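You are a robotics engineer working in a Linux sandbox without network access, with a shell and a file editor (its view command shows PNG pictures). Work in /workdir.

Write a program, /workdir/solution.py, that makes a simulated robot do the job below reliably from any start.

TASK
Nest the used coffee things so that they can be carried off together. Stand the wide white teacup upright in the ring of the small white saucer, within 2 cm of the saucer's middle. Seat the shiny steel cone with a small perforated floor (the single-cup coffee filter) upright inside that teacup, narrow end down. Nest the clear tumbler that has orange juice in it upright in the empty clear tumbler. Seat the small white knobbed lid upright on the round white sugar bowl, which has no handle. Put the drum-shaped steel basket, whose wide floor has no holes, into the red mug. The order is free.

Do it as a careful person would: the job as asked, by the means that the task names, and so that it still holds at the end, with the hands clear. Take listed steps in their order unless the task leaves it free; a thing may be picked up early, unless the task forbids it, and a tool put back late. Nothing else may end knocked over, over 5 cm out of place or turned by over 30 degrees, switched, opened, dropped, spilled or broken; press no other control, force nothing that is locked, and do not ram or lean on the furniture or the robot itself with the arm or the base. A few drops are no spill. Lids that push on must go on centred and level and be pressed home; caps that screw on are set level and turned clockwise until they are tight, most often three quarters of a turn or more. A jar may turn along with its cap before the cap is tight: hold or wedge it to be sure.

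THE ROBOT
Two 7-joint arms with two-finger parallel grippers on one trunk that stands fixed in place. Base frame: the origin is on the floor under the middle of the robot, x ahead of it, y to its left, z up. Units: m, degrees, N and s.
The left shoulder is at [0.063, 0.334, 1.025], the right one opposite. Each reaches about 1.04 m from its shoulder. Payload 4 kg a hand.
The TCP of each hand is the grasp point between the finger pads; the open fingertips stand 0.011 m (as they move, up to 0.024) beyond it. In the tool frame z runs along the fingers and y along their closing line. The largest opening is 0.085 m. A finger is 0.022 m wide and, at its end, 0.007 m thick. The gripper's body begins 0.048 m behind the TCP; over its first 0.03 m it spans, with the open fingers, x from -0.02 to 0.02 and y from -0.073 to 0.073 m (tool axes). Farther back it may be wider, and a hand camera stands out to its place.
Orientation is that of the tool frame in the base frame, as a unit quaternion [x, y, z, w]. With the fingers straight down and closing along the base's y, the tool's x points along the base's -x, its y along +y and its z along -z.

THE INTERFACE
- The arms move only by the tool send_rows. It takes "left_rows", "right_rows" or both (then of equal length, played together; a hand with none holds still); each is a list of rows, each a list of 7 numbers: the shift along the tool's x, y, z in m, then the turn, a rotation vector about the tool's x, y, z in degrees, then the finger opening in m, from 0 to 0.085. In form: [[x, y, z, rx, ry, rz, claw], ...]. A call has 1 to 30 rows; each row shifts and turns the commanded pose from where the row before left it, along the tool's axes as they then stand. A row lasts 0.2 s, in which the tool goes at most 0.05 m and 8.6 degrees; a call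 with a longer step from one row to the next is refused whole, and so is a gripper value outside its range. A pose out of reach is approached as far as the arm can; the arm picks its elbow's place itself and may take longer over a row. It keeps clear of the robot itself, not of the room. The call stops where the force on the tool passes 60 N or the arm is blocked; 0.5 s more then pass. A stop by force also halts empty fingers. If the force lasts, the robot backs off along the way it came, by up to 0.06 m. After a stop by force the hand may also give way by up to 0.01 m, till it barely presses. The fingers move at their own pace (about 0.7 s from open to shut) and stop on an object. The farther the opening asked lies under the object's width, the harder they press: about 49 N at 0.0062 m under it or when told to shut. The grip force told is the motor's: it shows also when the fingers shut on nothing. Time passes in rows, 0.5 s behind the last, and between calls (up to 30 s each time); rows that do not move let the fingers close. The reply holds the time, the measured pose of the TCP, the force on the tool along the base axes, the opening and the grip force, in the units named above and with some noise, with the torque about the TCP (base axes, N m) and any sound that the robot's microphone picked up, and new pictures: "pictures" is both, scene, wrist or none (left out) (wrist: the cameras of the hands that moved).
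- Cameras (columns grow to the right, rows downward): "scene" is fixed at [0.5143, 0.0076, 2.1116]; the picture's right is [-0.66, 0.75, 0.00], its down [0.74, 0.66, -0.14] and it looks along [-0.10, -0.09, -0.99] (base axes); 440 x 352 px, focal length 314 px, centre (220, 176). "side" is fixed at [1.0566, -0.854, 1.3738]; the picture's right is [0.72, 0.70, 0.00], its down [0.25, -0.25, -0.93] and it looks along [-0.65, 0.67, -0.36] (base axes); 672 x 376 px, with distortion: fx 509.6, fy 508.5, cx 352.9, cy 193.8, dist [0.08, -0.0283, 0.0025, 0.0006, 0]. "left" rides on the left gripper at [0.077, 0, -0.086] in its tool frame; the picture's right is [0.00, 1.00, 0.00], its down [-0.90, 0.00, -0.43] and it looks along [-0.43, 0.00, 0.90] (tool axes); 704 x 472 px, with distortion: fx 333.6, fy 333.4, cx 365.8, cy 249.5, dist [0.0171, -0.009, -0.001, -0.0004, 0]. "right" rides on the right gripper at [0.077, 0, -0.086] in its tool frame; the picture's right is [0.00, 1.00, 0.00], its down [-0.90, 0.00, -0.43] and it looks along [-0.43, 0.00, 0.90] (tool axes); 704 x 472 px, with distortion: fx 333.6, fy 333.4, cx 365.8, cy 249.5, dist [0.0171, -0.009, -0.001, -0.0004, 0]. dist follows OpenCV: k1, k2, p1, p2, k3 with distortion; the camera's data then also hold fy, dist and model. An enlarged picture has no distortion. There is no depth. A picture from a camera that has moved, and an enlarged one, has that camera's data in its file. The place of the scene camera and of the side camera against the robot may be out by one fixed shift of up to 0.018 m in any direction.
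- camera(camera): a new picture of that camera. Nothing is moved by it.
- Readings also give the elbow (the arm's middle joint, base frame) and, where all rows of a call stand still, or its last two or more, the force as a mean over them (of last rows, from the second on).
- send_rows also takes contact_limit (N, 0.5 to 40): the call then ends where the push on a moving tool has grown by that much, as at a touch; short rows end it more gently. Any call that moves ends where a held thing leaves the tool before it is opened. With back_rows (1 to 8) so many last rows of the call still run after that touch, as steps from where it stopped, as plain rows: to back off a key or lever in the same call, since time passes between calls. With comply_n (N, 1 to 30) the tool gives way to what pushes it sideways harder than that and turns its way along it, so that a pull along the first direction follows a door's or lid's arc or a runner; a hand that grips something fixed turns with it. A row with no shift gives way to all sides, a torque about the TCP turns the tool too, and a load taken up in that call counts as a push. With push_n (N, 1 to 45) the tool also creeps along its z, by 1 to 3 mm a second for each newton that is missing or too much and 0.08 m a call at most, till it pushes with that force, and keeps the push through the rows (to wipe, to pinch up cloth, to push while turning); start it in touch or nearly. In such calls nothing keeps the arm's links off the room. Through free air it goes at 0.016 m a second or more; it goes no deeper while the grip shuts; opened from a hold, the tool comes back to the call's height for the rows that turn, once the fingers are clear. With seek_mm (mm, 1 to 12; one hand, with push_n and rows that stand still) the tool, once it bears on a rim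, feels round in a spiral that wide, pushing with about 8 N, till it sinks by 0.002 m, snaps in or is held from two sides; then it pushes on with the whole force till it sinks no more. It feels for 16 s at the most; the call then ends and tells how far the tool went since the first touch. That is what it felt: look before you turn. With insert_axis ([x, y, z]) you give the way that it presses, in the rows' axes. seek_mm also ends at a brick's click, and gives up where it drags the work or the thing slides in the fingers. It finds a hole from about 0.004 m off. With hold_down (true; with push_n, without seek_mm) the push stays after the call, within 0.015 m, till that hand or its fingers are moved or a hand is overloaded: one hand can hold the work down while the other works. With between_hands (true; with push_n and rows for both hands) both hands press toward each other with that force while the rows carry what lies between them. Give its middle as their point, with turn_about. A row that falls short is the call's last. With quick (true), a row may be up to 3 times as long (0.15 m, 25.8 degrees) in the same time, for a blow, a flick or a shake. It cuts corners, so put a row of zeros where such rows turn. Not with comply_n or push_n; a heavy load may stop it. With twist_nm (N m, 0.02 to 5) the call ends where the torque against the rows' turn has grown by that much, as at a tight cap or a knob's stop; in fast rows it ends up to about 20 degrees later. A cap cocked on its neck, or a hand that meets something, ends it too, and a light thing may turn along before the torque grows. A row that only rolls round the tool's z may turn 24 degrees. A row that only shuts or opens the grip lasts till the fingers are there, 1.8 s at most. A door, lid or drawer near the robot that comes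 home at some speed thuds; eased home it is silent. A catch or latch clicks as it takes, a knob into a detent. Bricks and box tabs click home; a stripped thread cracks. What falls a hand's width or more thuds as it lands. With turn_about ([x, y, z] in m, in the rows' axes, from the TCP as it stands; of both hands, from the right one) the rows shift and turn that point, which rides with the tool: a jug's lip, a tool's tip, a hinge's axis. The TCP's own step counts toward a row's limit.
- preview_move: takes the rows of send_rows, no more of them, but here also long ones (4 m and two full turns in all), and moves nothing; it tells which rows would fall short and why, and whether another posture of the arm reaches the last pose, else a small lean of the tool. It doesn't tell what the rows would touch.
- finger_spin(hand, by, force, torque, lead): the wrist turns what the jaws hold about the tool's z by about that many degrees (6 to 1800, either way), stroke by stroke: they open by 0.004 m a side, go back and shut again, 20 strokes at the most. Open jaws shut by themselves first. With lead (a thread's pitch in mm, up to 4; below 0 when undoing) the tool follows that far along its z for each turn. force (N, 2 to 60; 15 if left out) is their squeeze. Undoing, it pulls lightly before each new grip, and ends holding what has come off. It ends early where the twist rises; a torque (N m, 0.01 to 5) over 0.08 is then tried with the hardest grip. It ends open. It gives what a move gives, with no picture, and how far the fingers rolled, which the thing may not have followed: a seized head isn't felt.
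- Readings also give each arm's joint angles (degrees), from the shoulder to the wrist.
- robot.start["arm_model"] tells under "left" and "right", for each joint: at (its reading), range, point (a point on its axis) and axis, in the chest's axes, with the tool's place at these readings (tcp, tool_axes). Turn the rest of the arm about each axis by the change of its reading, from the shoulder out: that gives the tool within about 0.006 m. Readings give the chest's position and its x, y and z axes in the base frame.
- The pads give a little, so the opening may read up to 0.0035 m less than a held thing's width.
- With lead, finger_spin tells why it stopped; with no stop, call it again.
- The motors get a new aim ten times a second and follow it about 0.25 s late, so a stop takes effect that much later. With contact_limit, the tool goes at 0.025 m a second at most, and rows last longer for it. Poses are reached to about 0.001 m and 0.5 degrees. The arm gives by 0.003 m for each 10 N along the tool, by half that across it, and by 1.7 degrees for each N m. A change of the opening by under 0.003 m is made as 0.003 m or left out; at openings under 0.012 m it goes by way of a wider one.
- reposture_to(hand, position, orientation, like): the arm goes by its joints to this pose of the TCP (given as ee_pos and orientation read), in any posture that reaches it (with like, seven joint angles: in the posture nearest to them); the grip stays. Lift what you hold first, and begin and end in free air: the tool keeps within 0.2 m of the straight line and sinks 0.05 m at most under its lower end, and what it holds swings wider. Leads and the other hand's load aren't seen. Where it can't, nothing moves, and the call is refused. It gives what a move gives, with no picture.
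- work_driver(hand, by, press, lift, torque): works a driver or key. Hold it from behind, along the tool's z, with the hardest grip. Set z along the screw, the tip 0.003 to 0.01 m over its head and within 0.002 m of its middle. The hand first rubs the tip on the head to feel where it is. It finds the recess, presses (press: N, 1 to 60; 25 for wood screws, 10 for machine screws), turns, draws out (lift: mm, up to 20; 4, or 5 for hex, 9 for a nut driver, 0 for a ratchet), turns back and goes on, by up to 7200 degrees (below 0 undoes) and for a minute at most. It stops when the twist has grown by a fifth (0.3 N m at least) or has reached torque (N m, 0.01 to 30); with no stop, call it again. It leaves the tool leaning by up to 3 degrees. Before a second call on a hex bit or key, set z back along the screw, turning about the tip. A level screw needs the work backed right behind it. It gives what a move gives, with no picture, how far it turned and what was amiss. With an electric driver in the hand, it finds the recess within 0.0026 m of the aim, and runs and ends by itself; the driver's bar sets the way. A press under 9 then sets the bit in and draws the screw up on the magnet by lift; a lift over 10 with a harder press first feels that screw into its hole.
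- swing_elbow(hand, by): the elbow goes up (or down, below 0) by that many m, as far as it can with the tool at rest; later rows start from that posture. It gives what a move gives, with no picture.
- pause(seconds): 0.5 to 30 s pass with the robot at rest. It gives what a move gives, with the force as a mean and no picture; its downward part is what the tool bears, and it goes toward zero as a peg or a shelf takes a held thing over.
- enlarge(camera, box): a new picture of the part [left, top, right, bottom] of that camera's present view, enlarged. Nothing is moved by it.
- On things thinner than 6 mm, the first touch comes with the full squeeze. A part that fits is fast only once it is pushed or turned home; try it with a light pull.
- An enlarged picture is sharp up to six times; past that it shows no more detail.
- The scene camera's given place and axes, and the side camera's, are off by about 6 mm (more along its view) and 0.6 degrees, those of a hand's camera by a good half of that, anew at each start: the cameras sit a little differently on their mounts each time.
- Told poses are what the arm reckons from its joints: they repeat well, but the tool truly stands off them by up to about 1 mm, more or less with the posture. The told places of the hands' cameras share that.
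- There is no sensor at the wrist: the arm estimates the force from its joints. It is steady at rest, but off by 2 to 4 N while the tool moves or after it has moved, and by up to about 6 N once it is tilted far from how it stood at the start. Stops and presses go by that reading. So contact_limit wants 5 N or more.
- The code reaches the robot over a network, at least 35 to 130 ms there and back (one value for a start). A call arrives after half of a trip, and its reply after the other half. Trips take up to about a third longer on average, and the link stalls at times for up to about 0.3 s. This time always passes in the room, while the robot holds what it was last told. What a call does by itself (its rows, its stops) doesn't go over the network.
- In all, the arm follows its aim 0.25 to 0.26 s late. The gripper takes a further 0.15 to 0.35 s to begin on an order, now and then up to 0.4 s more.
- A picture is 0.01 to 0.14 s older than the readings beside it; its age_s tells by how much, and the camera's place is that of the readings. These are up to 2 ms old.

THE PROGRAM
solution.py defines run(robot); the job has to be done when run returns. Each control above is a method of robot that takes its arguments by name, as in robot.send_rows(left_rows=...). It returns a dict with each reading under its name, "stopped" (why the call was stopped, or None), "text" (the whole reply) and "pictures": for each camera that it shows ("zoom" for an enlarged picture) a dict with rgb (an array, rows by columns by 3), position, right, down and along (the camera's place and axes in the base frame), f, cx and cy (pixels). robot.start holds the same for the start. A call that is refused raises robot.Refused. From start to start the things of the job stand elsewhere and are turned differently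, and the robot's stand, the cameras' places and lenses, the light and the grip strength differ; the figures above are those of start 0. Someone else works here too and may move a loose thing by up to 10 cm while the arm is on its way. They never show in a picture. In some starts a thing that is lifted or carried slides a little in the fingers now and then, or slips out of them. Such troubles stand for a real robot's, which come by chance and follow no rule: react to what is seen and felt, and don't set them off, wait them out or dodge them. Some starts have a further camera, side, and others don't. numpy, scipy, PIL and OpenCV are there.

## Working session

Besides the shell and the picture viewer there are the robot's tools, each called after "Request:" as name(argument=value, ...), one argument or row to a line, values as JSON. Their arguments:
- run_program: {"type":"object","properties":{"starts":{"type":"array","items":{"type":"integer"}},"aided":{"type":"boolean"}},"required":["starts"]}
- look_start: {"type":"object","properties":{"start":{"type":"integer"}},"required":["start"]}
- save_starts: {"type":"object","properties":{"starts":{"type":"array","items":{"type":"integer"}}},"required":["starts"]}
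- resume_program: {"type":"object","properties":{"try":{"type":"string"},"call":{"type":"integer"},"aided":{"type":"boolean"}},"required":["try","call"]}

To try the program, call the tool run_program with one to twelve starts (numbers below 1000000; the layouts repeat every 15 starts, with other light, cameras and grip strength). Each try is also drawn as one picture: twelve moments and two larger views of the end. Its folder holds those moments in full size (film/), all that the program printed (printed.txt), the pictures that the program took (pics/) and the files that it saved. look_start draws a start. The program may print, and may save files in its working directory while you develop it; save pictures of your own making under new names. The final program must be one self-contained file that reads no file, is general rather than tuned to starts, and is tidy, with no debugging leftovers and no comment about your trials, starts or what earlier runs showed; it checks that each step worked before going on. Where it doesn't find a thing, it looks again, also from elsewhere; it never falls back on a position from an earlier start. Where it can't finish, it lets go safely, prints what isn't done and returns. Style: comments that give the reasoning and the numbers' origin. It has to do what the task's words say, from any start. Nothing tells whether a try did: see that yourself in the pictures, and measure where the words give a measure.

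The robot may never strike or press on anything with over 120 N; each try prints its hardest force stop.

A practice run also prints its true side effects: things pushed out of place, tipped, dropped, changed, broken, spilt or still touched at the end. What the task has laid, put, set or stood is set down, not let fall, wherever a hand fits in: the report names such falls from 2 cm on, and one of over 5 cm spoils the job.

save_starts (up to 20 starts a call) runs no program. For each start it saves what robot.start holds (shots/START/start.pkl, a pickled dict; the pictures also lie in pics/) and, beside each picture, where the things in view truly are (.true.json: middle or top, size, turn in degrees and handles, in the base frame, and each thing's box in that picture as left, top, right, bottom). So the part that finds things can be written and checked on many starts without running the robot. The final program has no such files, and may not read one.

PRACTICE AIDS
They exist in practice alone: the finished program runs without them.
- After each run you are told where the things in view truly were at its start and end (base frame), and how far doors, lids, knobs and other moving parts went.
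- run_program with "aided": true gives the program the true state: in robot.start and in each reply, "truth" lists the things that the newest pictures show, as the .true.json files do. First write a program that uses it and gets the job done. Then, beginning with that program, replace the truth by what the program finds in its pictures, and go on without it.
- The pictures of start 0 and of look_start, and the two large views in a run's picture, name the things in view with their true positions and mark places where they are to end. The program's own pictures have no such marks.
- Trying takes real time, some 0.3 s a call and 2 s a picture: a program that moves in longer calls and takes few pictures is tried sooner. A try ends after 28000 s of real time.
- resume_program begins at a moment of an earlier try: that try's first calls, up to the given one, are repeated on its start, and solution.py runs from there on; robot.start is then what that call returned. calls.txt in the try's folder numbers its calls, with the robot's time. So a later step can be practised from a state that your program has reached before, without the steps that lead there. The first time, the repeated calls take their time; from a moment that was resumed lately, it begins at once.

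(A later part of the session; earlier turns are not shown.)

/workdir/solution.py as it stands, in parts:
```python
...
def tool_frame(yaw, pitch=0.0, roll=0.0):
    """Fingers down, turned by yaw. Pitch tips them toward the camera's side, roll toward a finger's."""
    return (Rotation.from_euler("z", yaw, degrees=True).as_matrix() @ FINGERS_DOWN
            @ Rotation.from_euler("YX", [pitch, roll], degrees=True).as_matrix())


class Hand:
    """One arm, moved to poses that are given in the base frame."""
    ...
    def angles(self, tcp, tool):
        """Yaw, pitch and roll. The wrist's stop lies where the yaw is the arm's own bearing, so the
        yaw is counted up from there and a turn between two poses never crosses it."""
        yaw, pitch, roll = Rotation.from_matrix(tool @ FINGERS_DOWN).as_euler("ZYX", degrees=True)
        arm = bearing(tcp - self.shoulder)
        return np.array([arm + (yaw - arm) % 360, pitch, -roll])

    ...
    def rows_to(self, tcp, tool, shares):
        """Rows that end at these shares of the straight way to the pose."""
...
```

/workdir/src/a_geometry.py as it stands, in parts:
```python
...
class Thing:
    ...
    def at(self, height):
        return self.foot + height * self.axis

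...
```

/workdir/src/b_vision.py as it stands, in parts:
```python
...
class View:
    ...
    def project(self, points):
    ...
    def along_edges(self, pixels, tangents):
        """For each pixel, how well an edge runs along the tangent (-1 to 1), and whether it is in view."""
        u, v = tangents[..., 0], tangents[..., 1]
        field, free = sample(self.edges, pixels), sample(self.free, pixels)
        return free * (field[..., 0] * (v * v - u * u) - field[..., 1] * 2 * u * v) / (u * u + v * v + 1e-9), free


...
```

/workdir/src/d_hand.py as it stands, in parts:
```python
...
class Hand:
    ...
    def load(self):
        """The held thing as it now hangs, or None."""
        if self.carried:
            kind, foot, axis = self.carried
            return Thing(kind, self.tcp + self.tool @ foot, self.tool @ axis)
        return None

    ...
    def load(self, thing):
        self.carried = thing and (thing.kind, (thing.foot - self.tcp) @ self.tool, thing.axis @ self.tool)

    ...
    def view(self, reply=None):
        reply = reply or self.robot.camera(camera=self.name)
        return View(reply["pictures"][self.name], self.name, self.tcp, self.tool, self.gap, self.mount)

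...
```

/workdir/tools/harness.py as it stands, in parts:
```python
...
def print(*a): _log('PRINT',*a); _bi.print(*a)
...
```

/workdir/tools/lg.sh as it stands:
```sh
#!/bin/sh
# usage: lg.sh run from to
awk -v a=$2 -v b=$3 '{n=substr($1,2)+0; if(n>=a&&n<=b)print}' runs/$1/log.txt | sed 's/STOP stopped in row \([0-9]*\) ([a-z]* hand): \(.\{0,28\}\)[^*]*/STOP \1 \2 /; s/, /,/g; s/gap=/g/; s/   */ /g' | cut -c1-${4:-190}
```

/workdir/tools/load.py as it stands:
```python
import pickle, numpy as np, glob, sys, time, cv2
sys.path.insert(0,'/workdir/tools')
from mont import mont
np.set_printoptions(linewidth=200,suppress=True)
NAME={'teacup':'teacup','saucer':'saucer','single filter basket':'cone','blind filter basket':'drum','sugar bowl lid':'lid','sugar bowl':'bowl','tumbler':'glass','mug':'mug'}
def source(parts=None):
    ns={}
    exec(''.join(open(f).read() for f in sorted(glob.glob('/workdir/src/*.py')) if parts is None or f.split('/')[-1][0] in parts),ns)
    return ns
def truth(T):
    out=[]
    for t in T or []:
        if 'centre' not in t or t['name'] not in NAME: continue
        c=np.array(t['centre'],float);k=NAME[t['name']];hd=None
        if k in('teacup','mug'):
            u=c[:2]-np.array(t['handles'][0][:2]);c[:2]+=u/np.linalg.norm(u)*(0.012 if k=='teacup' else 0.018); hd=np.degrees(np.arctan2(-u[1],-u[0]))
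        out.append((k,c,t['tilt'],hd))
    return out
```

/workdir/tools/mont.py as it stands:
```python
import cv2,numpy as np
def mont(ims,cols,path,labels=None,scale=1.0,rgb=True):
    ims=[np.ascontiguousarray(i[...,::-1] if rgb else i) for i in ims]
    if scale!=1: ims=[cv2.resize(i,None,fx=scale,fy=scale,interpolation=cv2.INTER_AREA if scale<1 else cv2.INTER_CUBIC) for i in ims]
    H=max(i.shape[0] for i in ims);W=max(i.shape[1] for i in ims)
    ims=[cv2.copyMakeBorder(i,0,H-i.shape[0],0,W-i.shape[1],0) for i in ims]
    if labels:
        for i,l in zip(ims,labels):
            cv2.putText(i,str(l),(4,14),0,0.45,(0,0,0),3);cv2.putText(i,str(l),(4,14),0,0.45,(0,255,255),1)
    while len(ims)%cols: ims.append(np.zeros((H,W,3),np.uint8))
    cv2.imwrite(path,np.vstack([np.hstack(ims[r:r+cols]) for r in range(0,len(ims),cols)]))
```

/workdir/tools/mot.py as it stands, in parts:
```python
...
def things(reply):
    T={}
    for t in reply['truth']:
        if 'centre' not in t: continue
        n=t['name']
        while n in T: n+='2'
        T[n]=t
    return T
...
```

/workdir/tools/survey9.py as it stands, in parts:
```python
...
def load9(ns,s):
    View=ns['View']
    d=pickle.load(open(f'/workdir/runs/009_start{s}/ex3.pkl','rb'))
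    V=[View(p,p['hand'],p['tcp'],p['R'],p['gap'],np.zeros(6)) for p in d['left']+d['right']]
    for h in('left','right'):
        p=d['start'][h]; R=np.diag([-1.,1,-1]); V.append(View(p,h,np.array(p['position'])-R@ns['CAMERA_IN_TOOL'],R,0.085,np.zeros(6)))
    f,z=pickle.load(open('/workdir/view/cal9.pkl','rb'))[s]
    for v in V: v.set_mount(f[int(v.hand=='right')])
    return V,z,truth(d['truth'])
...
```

View /workdir/runs/011_start39/film.png

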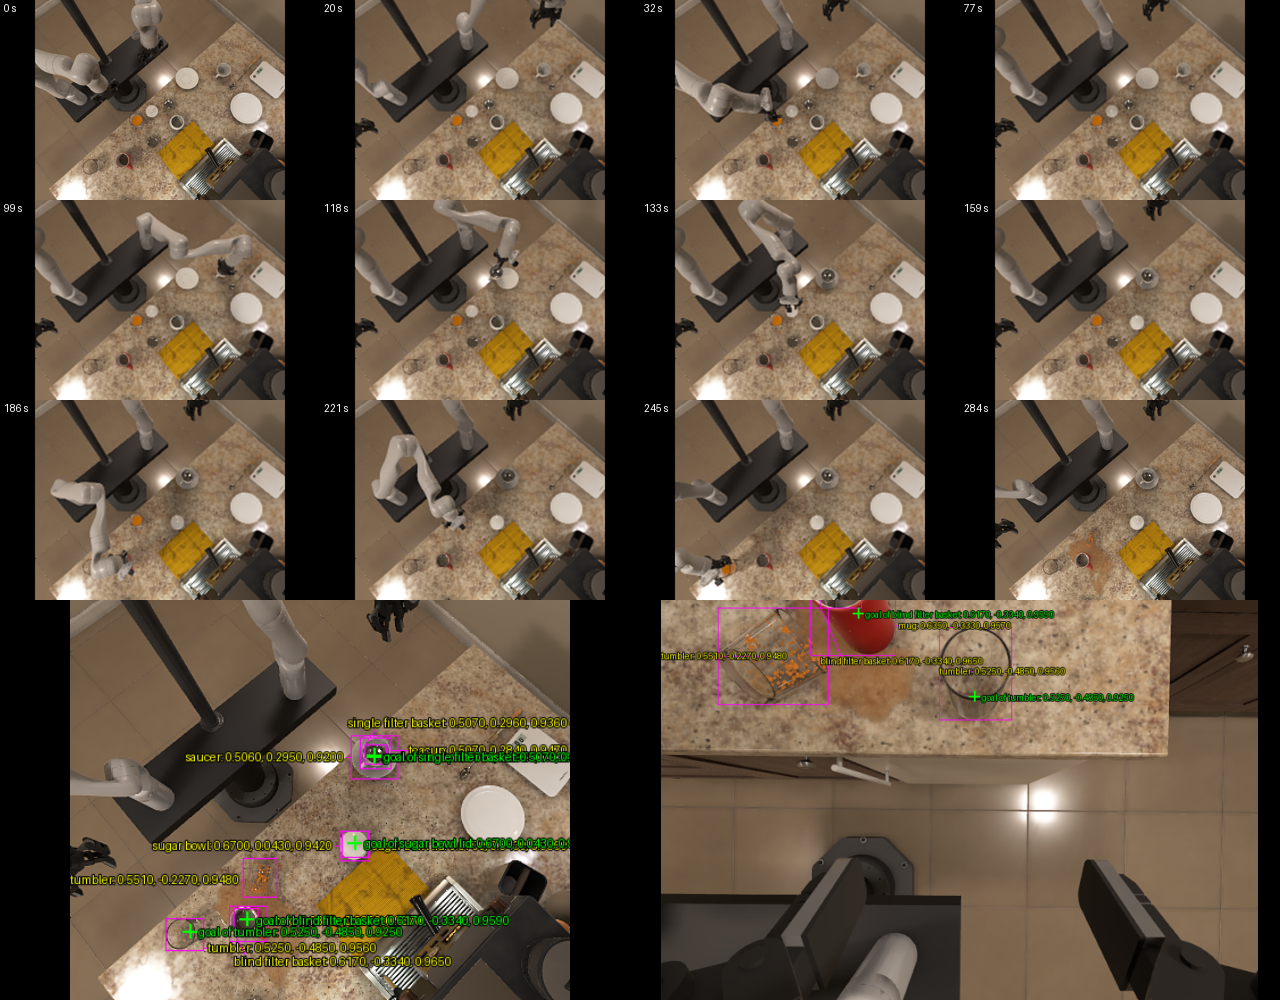

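```bash
cd /workdir && cat > tools/inhand.py <<'EOF'
import sys; sys.path.insert(0,'/workdir/tools')
from load import *
# true place of the carried thing in the tool frame, per picture
for run in sorted(glob.glob(sys.argv[1])):
    D=pickle.load(open(run+'/dev.pkl','rb')); line='';last=None;first=None
    print(run.split('/')[-1])
    for i,v in enumerate(D['views']):
        if not v['carried']: 
            if line: print('  ',line)
            line='';first=None;continue
        kind,foot,axis=v['carried']; ns_h={'cone':.026,'drum':.0234,'lid':.036,'teacup':.0624,'juice':.092}[kind]
        c=v['tcp']+v['tool']@(foot+axis*ns_h/2)
        L=[t for t in truth(v['truth']) if t[0]==kind.replace('juice','glass')]
        if not L: line+=' ?';continue
        t=min(L,key=lambda t:np.linalg.norm(t[1]-c))
        p=(t[1]-v['tcp'])@v['tool']
        if first is None: first=p; line=f"{kind:6s} off {np.round((t[1]-c)@v['tool']*1000).astype(int).tolist()} t{t[2]}"
        else: line+=f" | {np.round((p-first)*1000).astype(int).tolist()} t{t[2]}"
    if line: print('  ',line)
EOF
python tools/inhand.py 'runs/011_*' | sed 's/, /,/g'
```

```text
011_start32
   cone   off [0,0,0] t1 | [0,-1,0] t1 | [-1,0,0] t1
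   teacup off [1,-2,0] t0 | [0,1,-1] t0 | [-1,0,0] t0
   lid    off [0,1,1] t0 | [1,0,-1] t0 | [0,0,-1] t0
   drum   off [1,0,-1] t1 | [0,0,0] t1 | [-1,0,1] t0
   drum   off [-1,0,10] t0 | [0,0,0] t1 | [1,0,-1] t2
   juice  off [1,0,0] t0 | [0,0,0] t0 | [0,0,0] t1
011_start33
   cone   off [-1,-1,0] t0 | [0,1,0] t0 | [0,1,0] t0
   teacup off [-1,-6,14] t6 | [1,1,0] t6 | [1,1,-1] t0
   lid    off [0,-1,1] t0 | [0,0,-1] t0 | [0,-1,0] t0
   drum   off [-1,-1,0] t1 | [0,0,0] t1 | [0,0,0] t1
   juice  off [2,0,20] t0 | [-1,0,0] t0 | [0,1,0] t4
   juice  off [0,0,1] t0 | [0,-1,1] t0 | [0,0,0] t0
011_start34
   cone   off [0,1,-1] t1 | [-1,0,0] t0 | [0,0,0] t7
   teacup off [2,-2,0] t0 | [0,2,0] t0 | [1,0,0] t0
   lid    off [2,-1,0] t0 | [0,1,-1] t0 | [0,0,0] t0
   drum   off [0,0,-1] t1 | [-1,1,0] t1 | [0,1,1] t2
   juice  off [-1,0,0] t0 | [0,0,0] t1 | [0,0,0] t0
011_start35
   cone   off [-1,-1,0] t1 | [1,0,0] t1 | [0,0,-1] t1
   teacup off [-1,-2,0] t1 | [1,-1,0] t1 | [1,0,0] t1
   lid    off [1,-1,0] t0 | [0,0,0] t2 | [0,0,0] t1
   drum   off [0,0,-1] t1 | [0,0,0] t2 | [0,0,0] t1
   juice  off [0,0,20] t1 | [-1,0,1] t0 | [0,0,0] t3
   juice  off [0,0,1] t0 | [0,-1,1] t1 | [-1,0,0] t0
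011_start36
   cone   off [1,0,0] t0 | [-1,0,0] t0 | [0,0,-1] t0
   teacup off [1,0,-1] t0 | [0,-1,0] t0 | [0,0,1] t0
   lid    off [1,-1,-1] t0 | [0,0,0] t0 | [0,0,0] t0
   drum   off [2,0,-1] t2 | [0,0,-1] t2 | [0,0,0] t1
   drum   off [-1,0,3] t1 | [0,0,0] t2 | [-1,1,0] t2
   drum   off [0,0,10] t0 | [-1,1,0] t1 | [0,1,0] t0
   drum   off [-1,-1,11] t0 | [0,0,0] t0 | [0,0,1] t1
   juice  off [0,-1,0] t0 | [0,1,0] t0 | [0,0,0] t0
011_start37
   cone   off [1,0,0] t1 | [-1,0,0] t1 | [-1,1,0] t4
   teacup off [1,-2,0] t0 | [1,0,0] t0 | [0,-1,0] t1
   lid    off [1,-1,0] t0 | [1,1,0] t1 | [0,0,1] t0
   drum   off [1,0,0] t1 | [-1,0,0] t1 | [0,0,0] t0
   drum   off [-1,0,4] t0 | [0,-1,0] t1 | [0,-1,0] t0
   juice  off [1,-1,0] t0
011_start38
   cone   off [-1,0,-1] t0 | [1,0,0] t0 | [1,0,-1] t1
   teacup off [0,-1,0] t0 | [-1,-1,0] t0 | [0,0,0] t0
   lid    off [1,0,0] t0 | [0,0,0] t0 | [-1,0,-1] t0
   drum   off [1,0,0] t0 | [-1,0,0] t0 | [-1,1,0] t0
   juice  off [1,0,0] t0 | [-1,0,0] t1 | [0,-1,0] t0
011_start39
   cone   off [-1,1,0] t1 | [-1,1,-1] t2 | [-1,1,0] t1
   teacup off [-1,0,1] t0 | [0,0,3] t1 | [1,0,2] t1
   lid    off [1,1,1] t0 | [-1,0,0] t0 | [-1,0,2] t0
   drum   off [0,0,0] t0 | [0,1,0] t1 | [0,1,0] t0
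   juice  off [0,1,0] t0 | [0,0,6] t1 | [0,0,6] t5
   juice  off [1,1,3] t0 | [-1,-1,0] t0 | [1,-1,0] t1
   juice  off [-1,0,5] t0
011_start40
   teacup off [1,-2,0] t1 | [0,0,-1] t1 | [-1,0,-1] t0
   lid    off [2,-1,-1] t0
   lid    off [2,-1,0] t0
   lid    off [2,-1,0] t0
   lid    off [2,-2,0] t0
   drum   off [-1,0,-1] t0 | [0,0,0] t0 | [0,0,0] t1
   juice  off [3,-1,-1] t0 | [0,0,-1] t0 | [1,0,0] t0
   juice  off [3,0,-1] t0 | [0,-1,0] t1 | [-2,0,-1] t1
   juice  off [4,0,-3] t0 | [0,0,0] t0 | [1,0,1] t3
   juice  off [1,-1,0] t0 | [2,1,0] t3 | [1,1,0] t4
011_start41
   cone   off [1,1,0] t2 | [0,-1,0] t2 | [-1,0,0] t2
   teacup off [1,-1,0] t0 | [-1,0,1] t0 | [-1,1,0] t1
   lid    off [1,0,1] t0 | [0,0,0] t0 | [-1,0,0] t0
   drum   off [1,1,0] t1 | [0,-1,0] t1 | [0,0,0] t1
   juice  off [1,0,0] t0 | [0,0,0] t0 | [0,0,0] t0
011_start42
   cone   off [1,0,-1] t2 | [0,-1,0] t2 | [0,-1,0] t2
   teacup off [-1,0,0] t1 | [1,0,2] t1 | [0,0,3] t1
   drum   off [1,-1,-1] t1 | [1,0,0] t1 | [0,-1,0] t1
   juice  off [1,-1,-1] t0 | [-1,0,3] t0 | [0,0,3] t5
   juice  off [0,-1,1] t0 | [0,1,0] t0 | [0,0,0] t0
011_start43
   cone   off [0,0,0] t1 | [0,0,0] t1 | [1,0,0] t6
   teacup off [-1,-1,0] t1 | [0,0,-1] t1 | [0,1,0] t1
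   lid    off [1,0,-1] t0
   lid    off [0,0,-1] t0
   lid    off [1,0,-1] t0
   lid    off [0,0,0] t0
   drum   off [-1,-1,0] t1 | [0,0,0] t1 | [0,0,-1] t1
   juice  off [0,-1,0] t0 | [0,0,0] t0 | [0,1,0] t5
   juice  off [0,0,-2] t0 | [0,0,1] t0 | [-1,0,0] t0
```

```bash
cd /workdir && for s in 33 35; do n=$(grep -n "PLAN juice" runs/011_start$s/log.txt | head -1 | sed 's/.*\[\([0-9]*\) .*/\1/'); tools/lg.sh 011_start$s $((n+6)) $((n+16)) 170; echo; done; n=$(grep -n "PLAN teacup" runs/011_start33/log.txt | head -1 | sed 's/.*\[\([0-9]*\) .*/\1/'); tools/lg.sh 011_start33 $((n+6)) $((n+19)) 200
```

```text
[131 203.9] r feel<take n=7 p=[0.4332,-0.1828,0.9904] g0.0853 gf=0.0 F=[1.0,-1.7,0.4] 
[132 205.7] r fingers<take n=3 p=[0.4333,-0.1825,0.9909] g0.0785 gf=48.8 F=[1.4,-2.1,0.3] 
[133 207.1] r move<take n=4 p=[0.4326,-0.1825,1.0111] g0.0785 gf=48.6 F=[-0.3,-2.0,-3.8] 
[134 207.1] fit check_load juice v[46] score 0.42 moved [5.0,0.7,-6.0] tilt 1.8 | err [3.4,0.2,13.6] true tilt 0
[135 209.4] r move<travel n=6 p=[0.433,-0.1823,1.1074] g0.0785 gf=49.2 F=[0.5,-2.5,-5.0] *glass [0.434,-0.182,1.053] tilt 0 foot 1.007
[136 211.7] r move<travel n=8 p=[0.5055,-0.3788,1.1046] g0.0785 gf=48.9 F=[-0.9,-1.1,-3.8] *glass [0.506,-0.379,1.05] tilt 0 foot 1.004
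[137 211.7] fit check_load juice v[47] score 0.56 moved [-7.7,0.1,-14.0] tilt 4.1 | err [-3.7,-0.3,0.1] true tilt 0
[137 211.7] fit still_there glass v[47] score 0.54 moved [-0.8,-0.7,0.0] tilt 0.0 | err [-1.2,-1.3,0.4] true tilt 0
[138 212.9] r move<travel n=1 p=[0.5055,-0.3784,1.122] g0.0785 gf=48.3 F=[-0.1,-1.3,-4.6] *glass [0.506,-0.378,1.068] tilt 0 foot 1.021
[139 214.2] r move<travel n=3 p=[0.576,-0.378,1.12] g0.0785 gf=48.4 F=[0.6,-1.7,-5.8] *glass [0.581,-0.378,1.066] tilt 4 foot 1.017
[140 215.0] r move<put n=1 p=[0.5759,-0.3778,1.1112] g0.0785 gf=48.5 F=[0.6,-1.6,-3.8] *glass [0.581,-0.378,1.057] tilt 4 foot 1.008
[141 215.0] fit check_load juice v[48] score 0.59 moved [-1.2,-0.2,-1.4] tilt 1.1 | err [-5.4,-0.2,-1.7] true tilt 4

[244 363.1] r move<take n=1 p=[0.5188,-0.1707,1.0169] g0.0851 gf=0.0 F=[-1.4,1.1,2.2] 
[245 365.0] r feel<take n=7 p=[0.5182,-0.1706,0.9891] g0.0851 gf=0.1 F=[0.8,1.6,2.0] 
[246 367.1] r fingers<take n=3 p=[0.5183,-0.1702,0.9903] g0.0789 gf=39.7 F=[0.9,0.8,1.6] 
[247 368.5] r move<take n=4 p=[0.5184,-0.1706,1.01] g0.0789 gf=40.3 F=[0.4,1.1,-2.0] *glass [0.518,-0.171,0.956] tilt 1 foot 0.91
[248 368.5] fit check_load juice v[97] score 0.36 moved [2.5,0.2,-7.0] tilt 1.8 | err [2.9,0.3,12.6] true tilt 1
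[249 370.5] r move<travel n=6 p=[0.5178,-0.1705,1.1066] g0.0789 gf=39.2 F=[-0.1,1.2,-3.5] *glass [0.517,-0.171,1.053] tilt 0 foot 1.006
[250 373.5] r move<travel n=12 p=[0.4091,-0.4741,1.1067] g0.0779 gf=37.6 F=[1.5,1.1,-2.8] *glass [0.408,-0.474,1.052] tilt 0 foot 1.006
[251 373.5] fit check_load juice v[98] score 0.44 moved [-2.8,-0.1,-6.3] tilt 2.8 | err [0.7,-0.8,7.0] true tilt 0
[251 373.5] fit still_there glass v[98] score 0.55 moved [-0.1,-0.2,0.0] tilt 0.0 | err [-0.3,-0.4,-0.1] true tilt 0
[252 374.6] r move<travel n=1 p=[0.409,-0.4743,1.1138] g0.0779 gf=37.7 F=[1.0,0.2,-3.5] *glass [0.408,-0.474,1.059] tilt 0 foot 1.013
[253 375.7] r move<travel n=3 p=[0.4752,-0.4914,1.1131] g0.0779 gf=38.0 F=[-0.8,2.6,-2.6] *glass [0.478,-0.492,1.059] tilt 3 foot 1.011
[254 376.5] r move<put n=1 p=[0.4738,-0.4912,1.1041] g0.0779 gf=38.0 F=[0.2,2.8,-2.1] *glass [0.476,-0.492,1.05] tilt 3 foot 1.002

[60 118.2] l feel<take n=7 p=[0.5503,0.4384,0.9792] g0.0195 gf=0.0 F=[-1.0,0.0,-0.4] 
[61 120.0] l fingers<take n=3 p=[0.5495,0.439,0.9793] g0.0052 gf=47.9 F=[-1.0,-0.1,-0.1] 
[62 121.5] l move<take n=4 p=[0.5506,0.4387,0.999] g0.0057 gf=46.4 F=[-0.5,0.4,-1.5] *teacup [0.551,0.4,0.946] tilt 6 foot 0.908 *cone [0.55,0.402,0.936] tilt 6 foot 0.918
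[63 121.5] fit check_load teacup v[25] score 0.69 moved [-0.3,2.6,-14.8] tilt 5.8 | err [0.7,-1.5,0.3] true tilt 6
[64 123.2] l move<travel n=4 p=[0.5495,0.4395,1.0742] g0.0057 gf=47.4 F=[0.0,-0.5,-3.8] *teacup [0.55,0.4,1.021] tilt 6 foot 0.985 *cone [0.549,0.402,1.012] tilt 6 foot 0.994
[65 125.6] l move<travel n=9 p=[0.5,0.2075,1.0727] g0.0057 gf=47.0 F=[0.7,0.9,-4.0] *teacup [0.5,0.168,1.02] tilt 6 foot 0.983 *cone [0.5,0.169,1.01] tilt 6 foot 0.992
[66 125.6] fit check_load teacup v[26] score 0.61 moved [0.2,-0.5,0.6] tilt 5.2 | err [0.3,-1.4,0.8] true tilt 6
[66 125.6] fit still_there saucer v[26] score 0.81 moved [-0.4,-0.1,0.0] tilt 0.0 | err [-0.3,-1.4,0.9] true tilt 0
[67 127.2] l move<travel n=3 p=[0.5713,0.2399,1.0735] g0.0057 gf=47.4 F=[-0.4,-0.6,-3.3] *teacup [0.572,0.195,1.026] tilt 1 foot 0.995 *cone [0.571,0.196,1.015] tilt 1 foot 1.002
[68 128.8] l move<put n=5 p=[0.5721,0.24,1.019] g0.0057 gf=47.6 F=[-0.6,-0.7,-2.6] *teacup [0.573,0.195,0.972] tilt 0 foot 0.94 *cone [0.573,0.196,0.961] tilt 0 foot 0.948
[69 128.8] fit check_load teacup v[27] score 0.67 moved [-0.2,-1.1,0.1] tilt 1.0 | err [-0.4,-1.6,-1.0] true tilt 0
[70 130.0] l move<put n=1 p=[0.5717,0.2397,1.0159] g0.0057 gf=46.8 F=[-0.8,-0.9,-2.9] *teacup [0.572,0.195,0.969] tilt 0 foot 0.937 *cone [0.572,0.196,0.958] tilt 0 foot 0.944
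[71 133.6] l feel<put n=13 p=[0.5719,0.241,0.9942] g0.0057 gf=47.1 F=[-0.1,0.2,-3.7] STOP 13 the force on the tool change *teacup [0.572,0.196,0.948] tilt 1 foot 0.916 *cone [0.572,0.196,0.937] tilt 1
[72 135.2] l fingers<let_go n=3 p=[0.5719,0.241,0.9944] g0.02 gf=0.2 F=[0.3,-0.3,-1.2] *teacup [0.572,0.196,0.947] tilt 0 foot 0.916 *cone [0.572,0.197,0.936] tilt 0 foot 0.923
[73 136.7] l move<let_go n=4 p=[0.5718,0.2412,1.0245] g0.02 gf=0.0 F=[-1.0,-0.7,-1.8] 
```

```bash
cd /workdir && cat > tools/data.py <<'EOF'
import sys; sys.path.insert(0,'/workdir/tools')
from load import *
def runs(pat='runs/01[01]_*'):
    for run in sorted(glob.glob('/workdir/'+pat)):
        yield run.split('/')[-1], pickle.load(open(run+'/dev.pkl','rb'))
def mkview(ns,D,i):
    v=D['views'][i]
    return ns['View'](v['pic'],v['hand'],v['tcp'],v['tool'],v['gap'],D['mounts'][v['hand']])
def true_of(D,i,kind,near):
    L=[t for t in truth(D['views'][i]['truth']) if t[0]==kind.replace('juice','glass')]
    return min(L,key=lambda t:np.linalg.norm(t[1]-near)) if L else None
def crop(ns,view,things,size=0.055,px=240,colors=((0,255,0),(255,0,0),(0,0,255))):
    t=things[0]; c=view.project(t.at(t.shape.height*0.7)[None])[0]; d=np.linalg.norm(view.place-t.top); h=size/d*333
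    k=px/(2*h); M=np.array([[k,0,px/2-k*c[0]],[0,k,px/2-k*c[1]]])
    im=cv2.warpAffine(view.rgb,M,(px,px),flags=cv2.INTER_CUBIC)
    for t,col in zip(things,colors):
        if col is None: continue
        P=view.project(ns['circles'](t.shape.rings,t.foot[None],t.axis[None],24))[0].reshape(-1,2)@M[:,:2].T+M[:,2]
        for p in P: cv2.circle(im,(int(round(p[0])),int(round(p[1]))),1,col,-1)
    return im
def save(ims,cols,name):
    while len(ims)%cols: ims.append(np.zeros_like(ims[0]))
    cv2.imwrite('/workdir/view/'+name,np.vstack([np.hstack(ims[i:i+cols]) for i in range(0,len(ims),cols)])[...,::-1])
EOF
cat > /tmp/a.py <<'EOF'
import sys; sys.path.insert(0,'/workdir/tools')
from data import *
ns=source('abc'); ims=[]
for name,D in runs('runs/011_start3[2458]'):
    F=[f for f in D['fits'] if f['kind']=='drum' and f['who']!='inspect'][:4]
    for f in F:
        i=f['views'][0]; v=mkview(ns,D,i); t=true_of(D,i,'drum',f['foot'])
        T=ns['Thing']('drum',t[1]-[0,0,0.0117])
        im=crop(ns,v,[T],0.05,300); cv2.putText(im,f"{name[-2:]} {f['who']} {f['score']:.2f}",(2,12),0,0.45,(255,0,0),1); ims.append(im)
save(ims,4,'drum.png')
EOF
python /tmp/a.py
```

```text
(no output)
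```

View /workdir/view/drum.png

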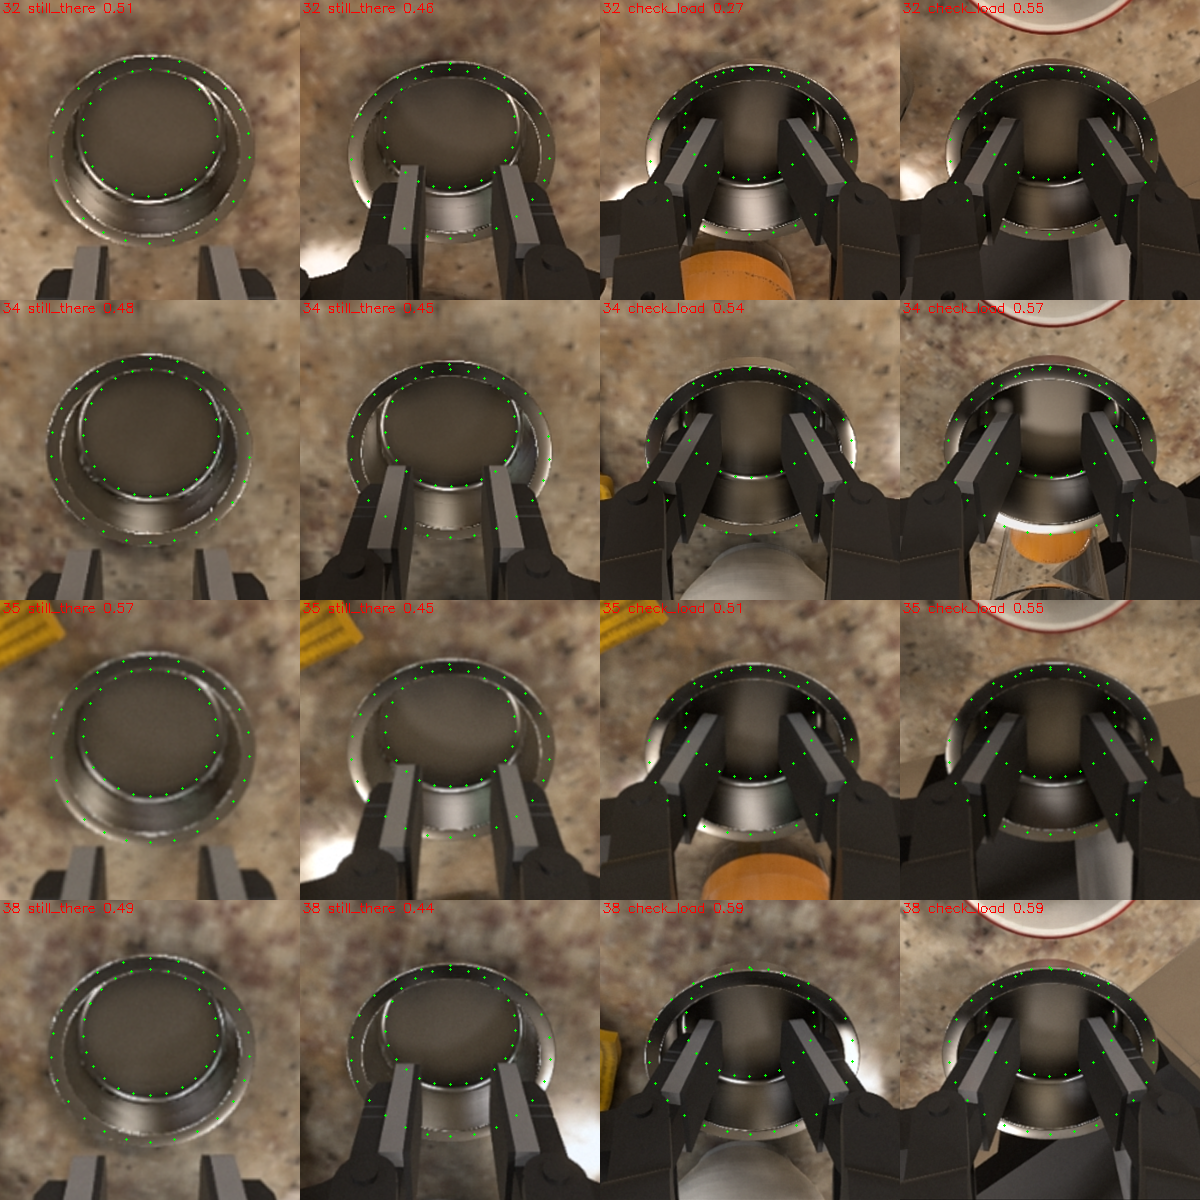

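```bash
cd /workdir && cat > tools/ringmap.py <<'EOF'
import sys; sys.path.insert(0,'/workdir/tools')
from data import *
ns=source('abc')
H={k:s.height for k,s in ns['SHAPES'].items()}
def samples(kind,who=('still_there','check_load')):
    for name,D in runs():
        for f in D['fits']:
            if f['kind']!=kind or f['who'] not in who: continue
            i=f['views'][0]; t=true_of(D,i,kind,f['foot']+[0,0,H[kind]/2])
            if t is None or t[2]>1 or np.linalg.norm(t[1][:2]-f['foot'][:2])>0.012: continue
            yield name,D,i,f,t
def emap(kind,S,rs,hs):
    tot=np.zeros((2,len(hs),len(rs)));n=np.zeros_like(tot)
    for v,foot in S:
        rings=[(r,h) for h in hs for r in rs]
        P=ns['circles'](rings,foot[None],np.array([[0,0,1.]]))[0]
        px=v.project(P); a,fr=v.along_edges(px,np.roll(px,1,1)-np.roll(px,-1,1))
        near=((P-foot)[...,:2]@ns['unit']((v.place-foot)[:2]))>0
        for j,m in enumerate((near,~near)):
            tot[j]+=(a*m).sum(1).reshape(len(hs),-1); n[j]+=(fr*m).sum(1).reshape(len(hs),-1)
    return tot/(n+10)
if __name__=='__main__':
    ims=[]
    for kind in sys.argv[1:]:
        S=[]
        for name,D,i,f,t in samples(kind):
            foot=t[1]-[0,0,H[kind]/2]
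            if f['who']=='still_there': foot[2]=0.91
            S.append((mkview(ns,D,i),foot))
            if len(S)>=45: break
        R=ns['SHAPES'][kind].radius; st=0.00025 if H[kind]<0.04 else 0.0005
        rs=np.arange(max(0.004,R-0.032 if H[kind]<0.04 else R-0.02),R+0.004,st); hs=np.arange(-0.002,H[kind]+0.004,st)
        E=emap(kind,S,rs,hs); print(kind,len(S))
        from scipy import ndimage
        for j,nm in enumerate(('near','far','both')):
            e=E[j] if j<2 else E.mean(0)
            pk=np.argwhere((e==ndimage.maximum_filter(e,7))&(e>0.25)); pk=sorted(pk,key=lambda p:-e[tuple(p)])[:8]
            print('  ',nm,' '.join(f"({rs[b]*1000:.1f},{hs[a]*1000:.1f}):{e[a,b]:.2f}" for a,b in pk))
            im=cv2.applyColorMap(np.clip(e[::-1]*300+30,0,255).astype(np.uint8),cv2.COLORMAP_INFERNO)[...,::-1]
            ims.append(cv2.resize(im,(320,280),interpolation=cv2.INTER_NEAREST))
    save(ims,3,'emap.png')
EOF
time python tools/ringmap.py drum cone lid juice
```

```text
drum 45
   near (34.0,23.2):0.74 (29.3,22.8):0.61 (27.3,16.8):0.50 (26.5,13.2):0.50 (26.0,9.8):0.48 (25.3,1.5):0.46 (31.3,11.0):0.46 (30.8,9.5):0.46
   far (24.3,4.8):0.65 (34.3,23.5):0.64 (26.8,2.0):0.64 (29.0,23.2):0.55 (30.5,21.8):0.53 (22.3,9.5):0.53 (36.3,16.2):0.49 (36.0,17.5):0.49
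   both (34.3,23.8):0.69 (29.3,23.0):0.58 (26.0,3.0):0.53 (33.3,20.2):0.52 (27.3,1.0):0.51 (31.0,26.8):0.45 (22.3,1.3):0.28 (21.3,3.3):0.28
cone 45
   near (33.8,25.5):0.55 (29.5,24.8):0.50 (30.3,27.3):0.49 (30.3,28.5):0.49 (28.3,20.5):0.48 (15.8,-1.0):0.42 (28.5,16.2):0.42 (28.8,13.5):0.41
   far (28.5,15.0):0.55 (31.3,23.8):0.54 (28.8,27.0):0.52 (14.3,4.0):0.49 (15.8,1.5):0.46 (33.8,27.3):0.46 (19.5,8.0):0.45 (36.3,19.3):0.43
   both (30.0,25.8):0.50 (34.0,26.3):0.49 (32.3,22.8):0.49 (28.3,15.5):0.49 (16.3,0.5):0.42 (19.5,8.0):0.41 (30.5,29.8):0.40 (23.0,2.3):0.28
lid 45
   near (38.8,8.5):0.73 (9.0,28.0):0.42 (7.5,24.0):0.39
   far (39.3,9.5):0.74 (9.5,33.2):0.51 (8.0,17.2):0.29 (7.8,15.8):0.29 (8.0,21.5):0.28
   both (38.8,10.2):0.73 (9.8,32.0):0.42 (7.5,36.5):0.33 (8.8,35.2):0.33 (7.5,23.8):0.32
juice 45
   near (37.5,91.0):0.78 (38.5,93.5):0.77 (34.5,0.0):0.58 (35.0,2.0):0.58 (34.0,15.5):0.52 (36.0,24.5):0.45 (39.0,76.5):0.40 (38.0,45.0):0.29
   far (33.0,24.0):0.88 (36.5,94.0):0.79 (40.0,91.0):0.75
   both (37.5,92.5):0.72 (40.0,91.0):0.69 (35.0,20.0):0.62 (33.0,24.0):0.61 (35.0,2.5):0.31
real	0m17.513s
user	0m17.242s
sys	0m1.338s
```

View /workdir/view/emap.png

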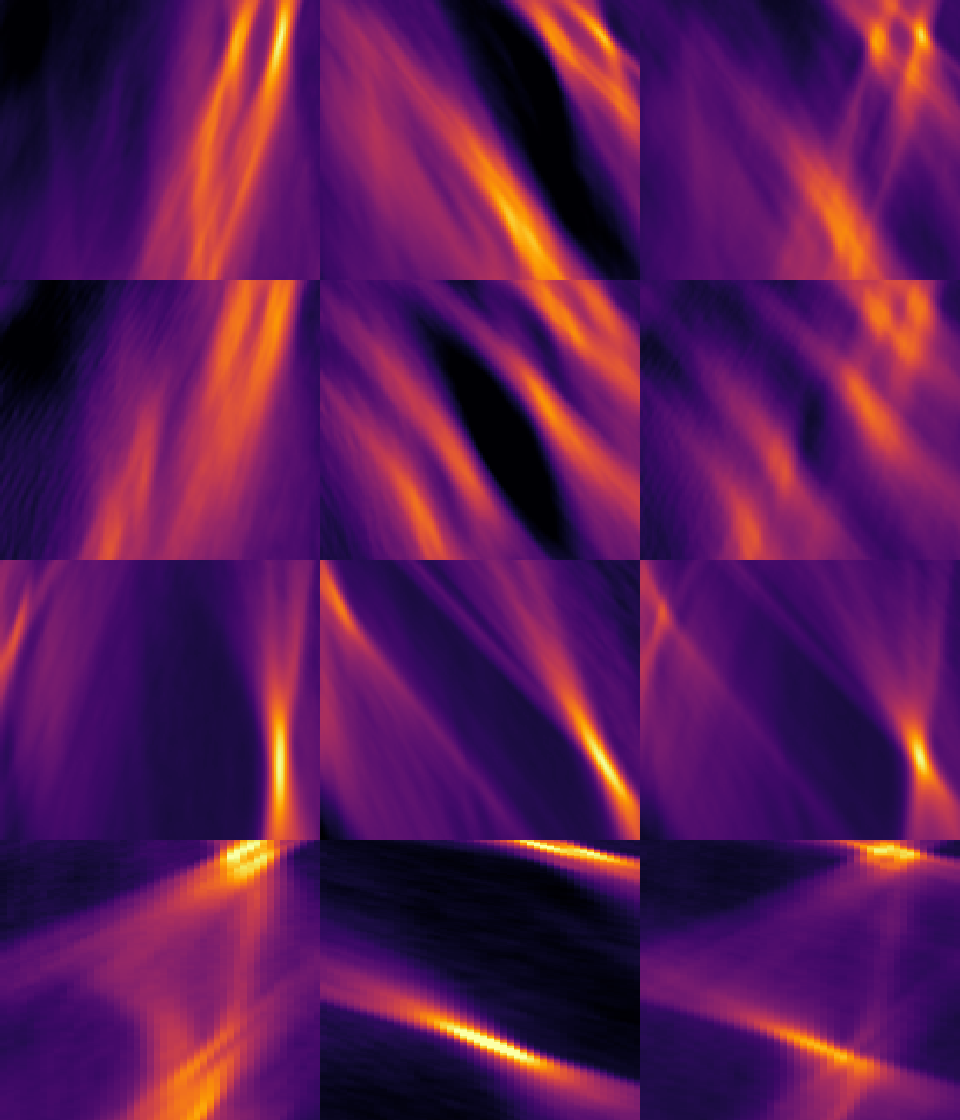

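```bash
cd /workdir && for s in 34 40 43; do grep -B3 "fell short" runs/011_start$s/log.txt | head -4 | cut -c1-150; grep "PLAN lid" runs/011_start$s/log.txt | head -1; echo; done; n=$(grep "PLAN cone" runs/011_start42/log.txt | head -1 | sed 's/\[\([0-9]*\) .*/\1/'); tools/lg.sh 011_start42 $((n+9)) $((n+62)) 150 | grep -v "move<\|fingers<"; grep -A3 -B3 "did not close" runs/011_start37/log.txt | cut -c1-170
```

```text
[230 362.1]   r move<travel n=12 p=[0.33, -0.4799, 1.22] gap=0.0852 gf=0.1 F=[3.3, 0.8, -0.2]  
[231 365.2]   l move<travel n=11 p=[0.4784, 0.03, 1.2197] gap=0.0852 gf=0.0 F=[0.4, -0.3, -1.4]  
[233 367.5]   l move<travel n=9 p=[0.5144, 0.0232, 1.2207] gap=0.0852 gf=0.1 F=[0.3, -1.1, -1.8]  
[233 367.5] PRINT Setback: the left arm fell short.
[77 137.3] PLAN lid left 10 1 150 150

[42 92.5] search cone [0.524, 0.0131, 0.9092] None err [-1.0, 0.1, -0.8]
[42 92.5] PLAN cone left 0 1 210 270
[43 94.5]   l move<travel n=10 p=[0.4945, 0.0351, 1.11] gap=0.0205 gf=0.1 F=[-1.6, -0.8, 0.9]  
[43 94.5] PRINT Setback: the left arm fell short.
[68 124.0] PLAN lid left 10 1 150 150

[93 165.5]   r fingers<let_go n=3 p=[0.6195, -0.0718, 0.954] gap=0.0401 gf=0.1 F=[-0.1, 0.7, 0.4]  
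[94 167.0]   r move<let_go n=4 p=[0.6195, -0.0712, 0.984] gap=0.0401 gf=0.0 F=[-0.3, -0.4, -0.5]  
[95 168.8]   r move<let_go n=2 p=[0.6194, -0.0719, 1.043] gap=0.0401 gf=0.0 F=[0.0, -0.2, 0.5]  
[95 168.8] PRINT Setback: the right arm fell short.
[77 137.7] PLAN lid right 10 1 210 210

[41 90.2] fit check_load cone v[18] score 0.32 moved [-2.6,0.7,-0.7] tilt 2.9 | err [-3.3,1.1,-1.6] true tilt 2
[44 95.0] fit check_load cone v[19] score 0.38 moved [-0.3,2.0,-2.9] tilt 2.5 | err [-1.5,3.1,-3.9] true tilt 2
[44 95.0] fit still_there teacup v[19] score 0.69 moved [-0.9,0.5,0.0] tilt 0.0 | err [-1.3,0.4,0.1] true tilt 0
[47 97.2] fit check_load cone v[20] score 0.38 moved [-0.6,2.3,-3.7] tilt 4.3 | err [-2.0,3.4,-4.7] true tilt 2
[49 102.3] l feel<put n=16 p=[0.6146,0.385,0.9584] g0.0378 gf=0.0 F=[-0.5,-0.4,-0.5] *cone [0.614,0.382,0.935] tilt 5 foot 0.918
[55 107.8] fit inspect cone v[21,22] score 0.58 moved [-1.6,-2.6,-6.5] tilt 4.8 | err [-0.8,0.8,0.3] true tilt 0
[55 107.8] PLAN teacup left 0 1 195 195
[57 111.7] fit still_there teacup v[23] score 0.16 moved [3.6,-7.9,0.0] tilt 0.0 | err [-45.6,-71.5,0.1] true tilt 0
[57 111.7] PRINT Setback: the teacup is not where it was.
[63 116.3] search teacup [0.6622,0.4493,0.9099] 270 err [1.2,1.3,0.1]
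[63 116.3] PLAN teacup left 0 1 195 195
[65 118.5] fit still_there teacup v[27] score 0.75 moved [-1.8,-0.8,0.0] tilt 0.0 | err [-0.6,0.5,0.1] true tilt 0
[67 119.5] fit still_there teacup v[28] score 0.51 moved [0.1,-1.3,0.0] tilt 0.0 | err [-0.5,-0.8,0.1] true tilt 0
[69 122.4] l feel<take n=7 p=[0.6496,0.4885,0.9776] g0.0195 gf=0.1 F=[0.7,1.1,0.7] 
[72 125.6] fit check_load teacup v[29] score 0.59 moved [-1.8,-0.1,1.4] tilt 0.9 | err [-0.7,0.1,1.3] true tilt 1
[75 129.9] fit check_load teacup v[30] score 0.56 moved [-0.7,-0.7,-1.4] tilt 1.7 | err [-0.3,-0.3,0.6] true tilt 1
[75 129.9] fit still_there saucer v[30] score 0.76 moved [0.3,1.3,0.0] tilt 0.0 | err [-0.2,1.3,0.4] true tilt 0
[78 132.9] fit check_load teacup v[31] score 0.59 moved [-1.4,-0.2,-0.7] tilt 1.1 | err [-0.8,0.2,1.8] true tilt 1
[80 137.2] l feel<put n=14 p=[0.7252,0.2662,0.9854] g0.0045 gf=35.0 F=[-0.7,-1.2,-0.2] STOP 14 the force on the tool change *teacup [0.735,0.224,0.947
[86 142.7] fit inspect teacup v[32,33] score 0.80 moved [-0.8,1.0,1.4] tilt 0.9 | err [-0.2,1.3,1.4] true tilt 0
[86 142.7] PLAN lid left 10 1 150 150
[87 145.6] PRINT Setback: the left arm fell short.
[87 145.6] PLAN lid left 10 1 150 150
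[88 146.4] PRINT Setback: the left arm fell short.
[88 146.4] PLAN lid left 10 1 150 150
[89 147.2] PRINT Setback: the left arm fell short.
[89 147.2] PLAN lid left 10 1 150 150
[90 148.1] PRINT Setback: the left arm fell short.
[90 148.1] PLAN drum right 0 1 195 180
[83 139.5]   l feel<take n=7 p=[0.4389, 0.055, 0.9548] gap=0.04 gf=0.1 F=[-1.1, -0.9, -0.1]  
[84 141.3]   l fingers<take n=3 p=[0.4389, 0.055, 0.9549] gap=0.0 gf=36.8 F=[-1.2, -0.8, -0.1]  
[85 143.0]   l fingers<take n=3 p=[0.4389, 0.055, 0.9549] gap=0.04 gf=0.1 F=[-1.1, -0.9, -0.2]  
[85 143.0] PRINT Setback: the fingers did not close on the lid.
[86 144.7]   l move<travel n=3 p=[0.4385, 0.0547, 1.0413] gap=0.0853 gf=0.1 F=[-1.2, 0.2, -2.0]  
[87 146.6]   l move<travel n=6 p=[0.2366, 0.1561, 1.1509] gap=0.0853 gf=0.0 F=[-1.1, -0.4, -1.3]  
[89 147.8]   l move<travel n=3 p=[0.3472, 0.1714, 1.1493] gap=0.0853 gf=0.1 F=[-2.8, 0.1, -0.8]  
```

```bash
cd /workdir && sed -n '86,89p' runs/011_start42/calls.txt | cut -c1-400; tools/lg.sh 011_start42 83 89 150; tools/lg.sh 011_start37 77 84 150;  tools/lg.sh 011_start43 84 91 150; sed -n 1,96p tools/mot.py | grep -n "def " 
```

```text
86 142.8 s camera
87 145.6 s send_rows
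88 146.4 s send_rows
89 147.2 s send_rows
[83 141.4] l move<let_go n=2 p=[0.7253,0.2641,1.0748] g0.0198 gf=0.1 F=[0.4,0.6,-1.1] 
[85 142.7] l move<travel n=2 p=[0.6573,0.2196,1.0587] g0.0198 gf=0.0 F=[0.2,0.6,0.6] 
[86 142.7] fit inspect teacup v[32,33] score 0.80 moved [-0.8,1.0,1.4] tilt 0.9 | err [-0.2,1.3,1.4] true tilt 0
[86 142.7] PLAN lid left 10 1 150 150
[87 145.6] l move<travel n=8 p=[0.5782,0.0471,1.0472] g0.04 gf=0.1 F=[-1.3,1.0,-0.1] 
[87 145.6] PRINT Setback: the left arm fell short.
[87 145.6] PLAN lid left 10 1 150 150
[88 146.4] l move<travel n=2 p=[0.5779,0.0458,1.0477] g0.04 gf=0.0 F=[-1.9,0.6,0.5] 
[88 146.4] PRINT Setback: the left arm fell short.
[88 146.4] PLAN lid left 10 1 150 150
[89 147.2] l move<travel n=2 p=[0.5769,0.0453,1.0473] g0.04 gf=0.1 F=[-1.8,0.0,0.4] 
[89 147.2] PRINT Setback: the left arm fell short.
[89 147.2] PLAN lid left 10 1 150 150
[77 132.2] fit inspect teacup v[28,29] score 0.88 moved [1.3,0.9,-0.5] tilt 0.4 | err [0.5,-1.8,-0.3] true tilt 0
[77 132.2] PLAN lid left 10 1 150 150
[78 134.9] l move<travel n=9 p=[0.4348,0.0488,1.045] g0.04 gf=0.1 F=[-1.2,1.0,-1.3] 
[79 134.9] fit still_there lid v[30] score 0.81 moved [-0.5,-0.4,0.0] tilt 0.0 | err [-0.3,-1.9,0.0] true tilt 0
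[80 136.0] l move<take n=2 p=[0.4339,0.0485,0.9894] g0.04 gf=0.0 F=[-0.2,0.0,-0.9] *lid [0.448,0.064,0.928] tilt 0 foot 0.91
[81 136.0] fit still_there lid v[31] score 0.67 moved [5.0,6.3,0.0] tilt 0.0 | err [-16.3,-20.6,0.0] true tilt 0
[82 137.6] l move<take n=1 p=[0.4374,0.0535,0.9818] g0.04 gf=0.1 F=[0.2,0.4,-1.5] *lid [0.493,0.119,0.928] tilt 0 foot 0.91
[83 139.5] l feel<take n=7 p=[0.4389,0.055,0.9548] g0.04 gf=0.1 F=[-1.1,-0.9,-0.1] 
[84 141.3] l fingers<take n=3 p=[0.4389,0.055,0.9549] g0.0 gf=36.8 F=[-1.2,-0.8,-0.1] 
[84 149.9] r feel<take n=7 p=[0.6199,-0.072,0.954] g0.0405 gf=0.1 F=[-0.5,-0.9,0.5] 
[85 151.8] r fingers<take n=3 p=[0.6198,-0.0719,0.9539] g0.0197 gf=39.0 F=[-0.6,-0.9,0.5] 
[86 153.2] r move<take n=4 p=[0.6191,-0.0712,0.9744] g0.0197 gf=39.2 F=[0.6,0.0,0.7] *lid [0.621,-0.07,0.949] tilt 0 foot 0.931
[87 153.2] fit check_load lid v[32] score 0.64 moved [0.8,0.2,-1.1] tilt 3.0 | err [0.0,-0.3,-1.9] true tilt 0
[88 155.2] r move<travel n=5 p=[0.62,-0.0724,1.0605] g0.0197 gf=38.7 F=[0.8,0.1,-0.7] *lid [0.622,-0.071,1.035] tilt 0 foot 1.017
[89 156.2] r move<travel n=5 p=[0.6114,-0.0646,1.0613] g0.0197 gf=38.7 F=[-0.3,-0.7,-1.2] *lid [0.614,-0.063,1.036] tilt 0 foot 1.017
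[90 157.2] r move<travel n=1 p=[0.619,-0.0721,1.0602] g0.0197 gf=38.6 F=[-0.1,-0.2,0.1] *lid [0.621,-0.07,1.034] tilt 0 foot 1.016
[91 160.0] r move<put_back n=7 p=[0.6203,-0.0719,0.9751] g0.0197 gf=38.7 F=[0.5,0.4,0.0] *lid [0.622,-0.07,0.949] tilt 0 foot 0.931
7:def frame(yaw,pitch=0.,roll=0.):
9:def angles(R):
12:def posture(side,p,R):
21:    def __init__(s,robot,name,st):
24:    def p(s): return np.array(s.st['last'][s.n+'_ee_pos'],float)
26:    def R(s): return Rot.from_quat(s.st['last'][s.n+'_orientation']).as_matrix()
27:    def get(s,k): return s.st['last'][s.n+'_'+k]
28:    def unwrap(s,p,a):
31:    def rows(s,p,a,claw,step,ang):
40:    def send(s,rows,**kw):
45:    def move(s,p,a=None,claw=None,step=0.045,ang=8.0,**kw):
54:    def grip(s,claw,n=1):
59:    def snap(s):
64:def project(pic,P,dist=True):
72:def zoom_at(robot,cam,pic,P,half):
79:def save(name,obj):
81:def things(reply):
89:def tip(gap): return 0.024-0.0572*(1-np.sqrt(1-((gap-0.012)/0.1144)**2))
90:def tru(robot,name,near=None):
```

```bash
cd /workdir && cat src/*.py > solution.py && cat >> solution.py <<'EOF'

def run(robot):
    s=robot.start
    name='left' if s['left_ee_pos'][1]<0.3 else 'right'
    h=Hand(robot,name)
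    print(name,h.tcp,h.angles(h.tcp,h.tool),s[name+'_joint angles'],s[name+'_elbow'])
    if name=='left': tcp,tool=np.array([0.5566,0.0014,1.045]),tool_frame(150,10)
    else: tcp,tool=np.array([0.535,0.018,1.06]),tool_frame(210,10); h.gap_asked=0
    rows=h.rows_to(tcp,tool,np.arange(1,9)/8)
    print(robot.preview_move(**{name+'_rows':rows})['text'][:700])
    r=robot.send_rows(**{name+'_rows':rows}); print(r['text'][:900])
    print({k:[(j['at'],j['range']) for j in v['joints']] if 'joints' in v else v for k,v in s.get('arm_model',{}).items() if k==name})
EOF
```

```text
(no output)
```

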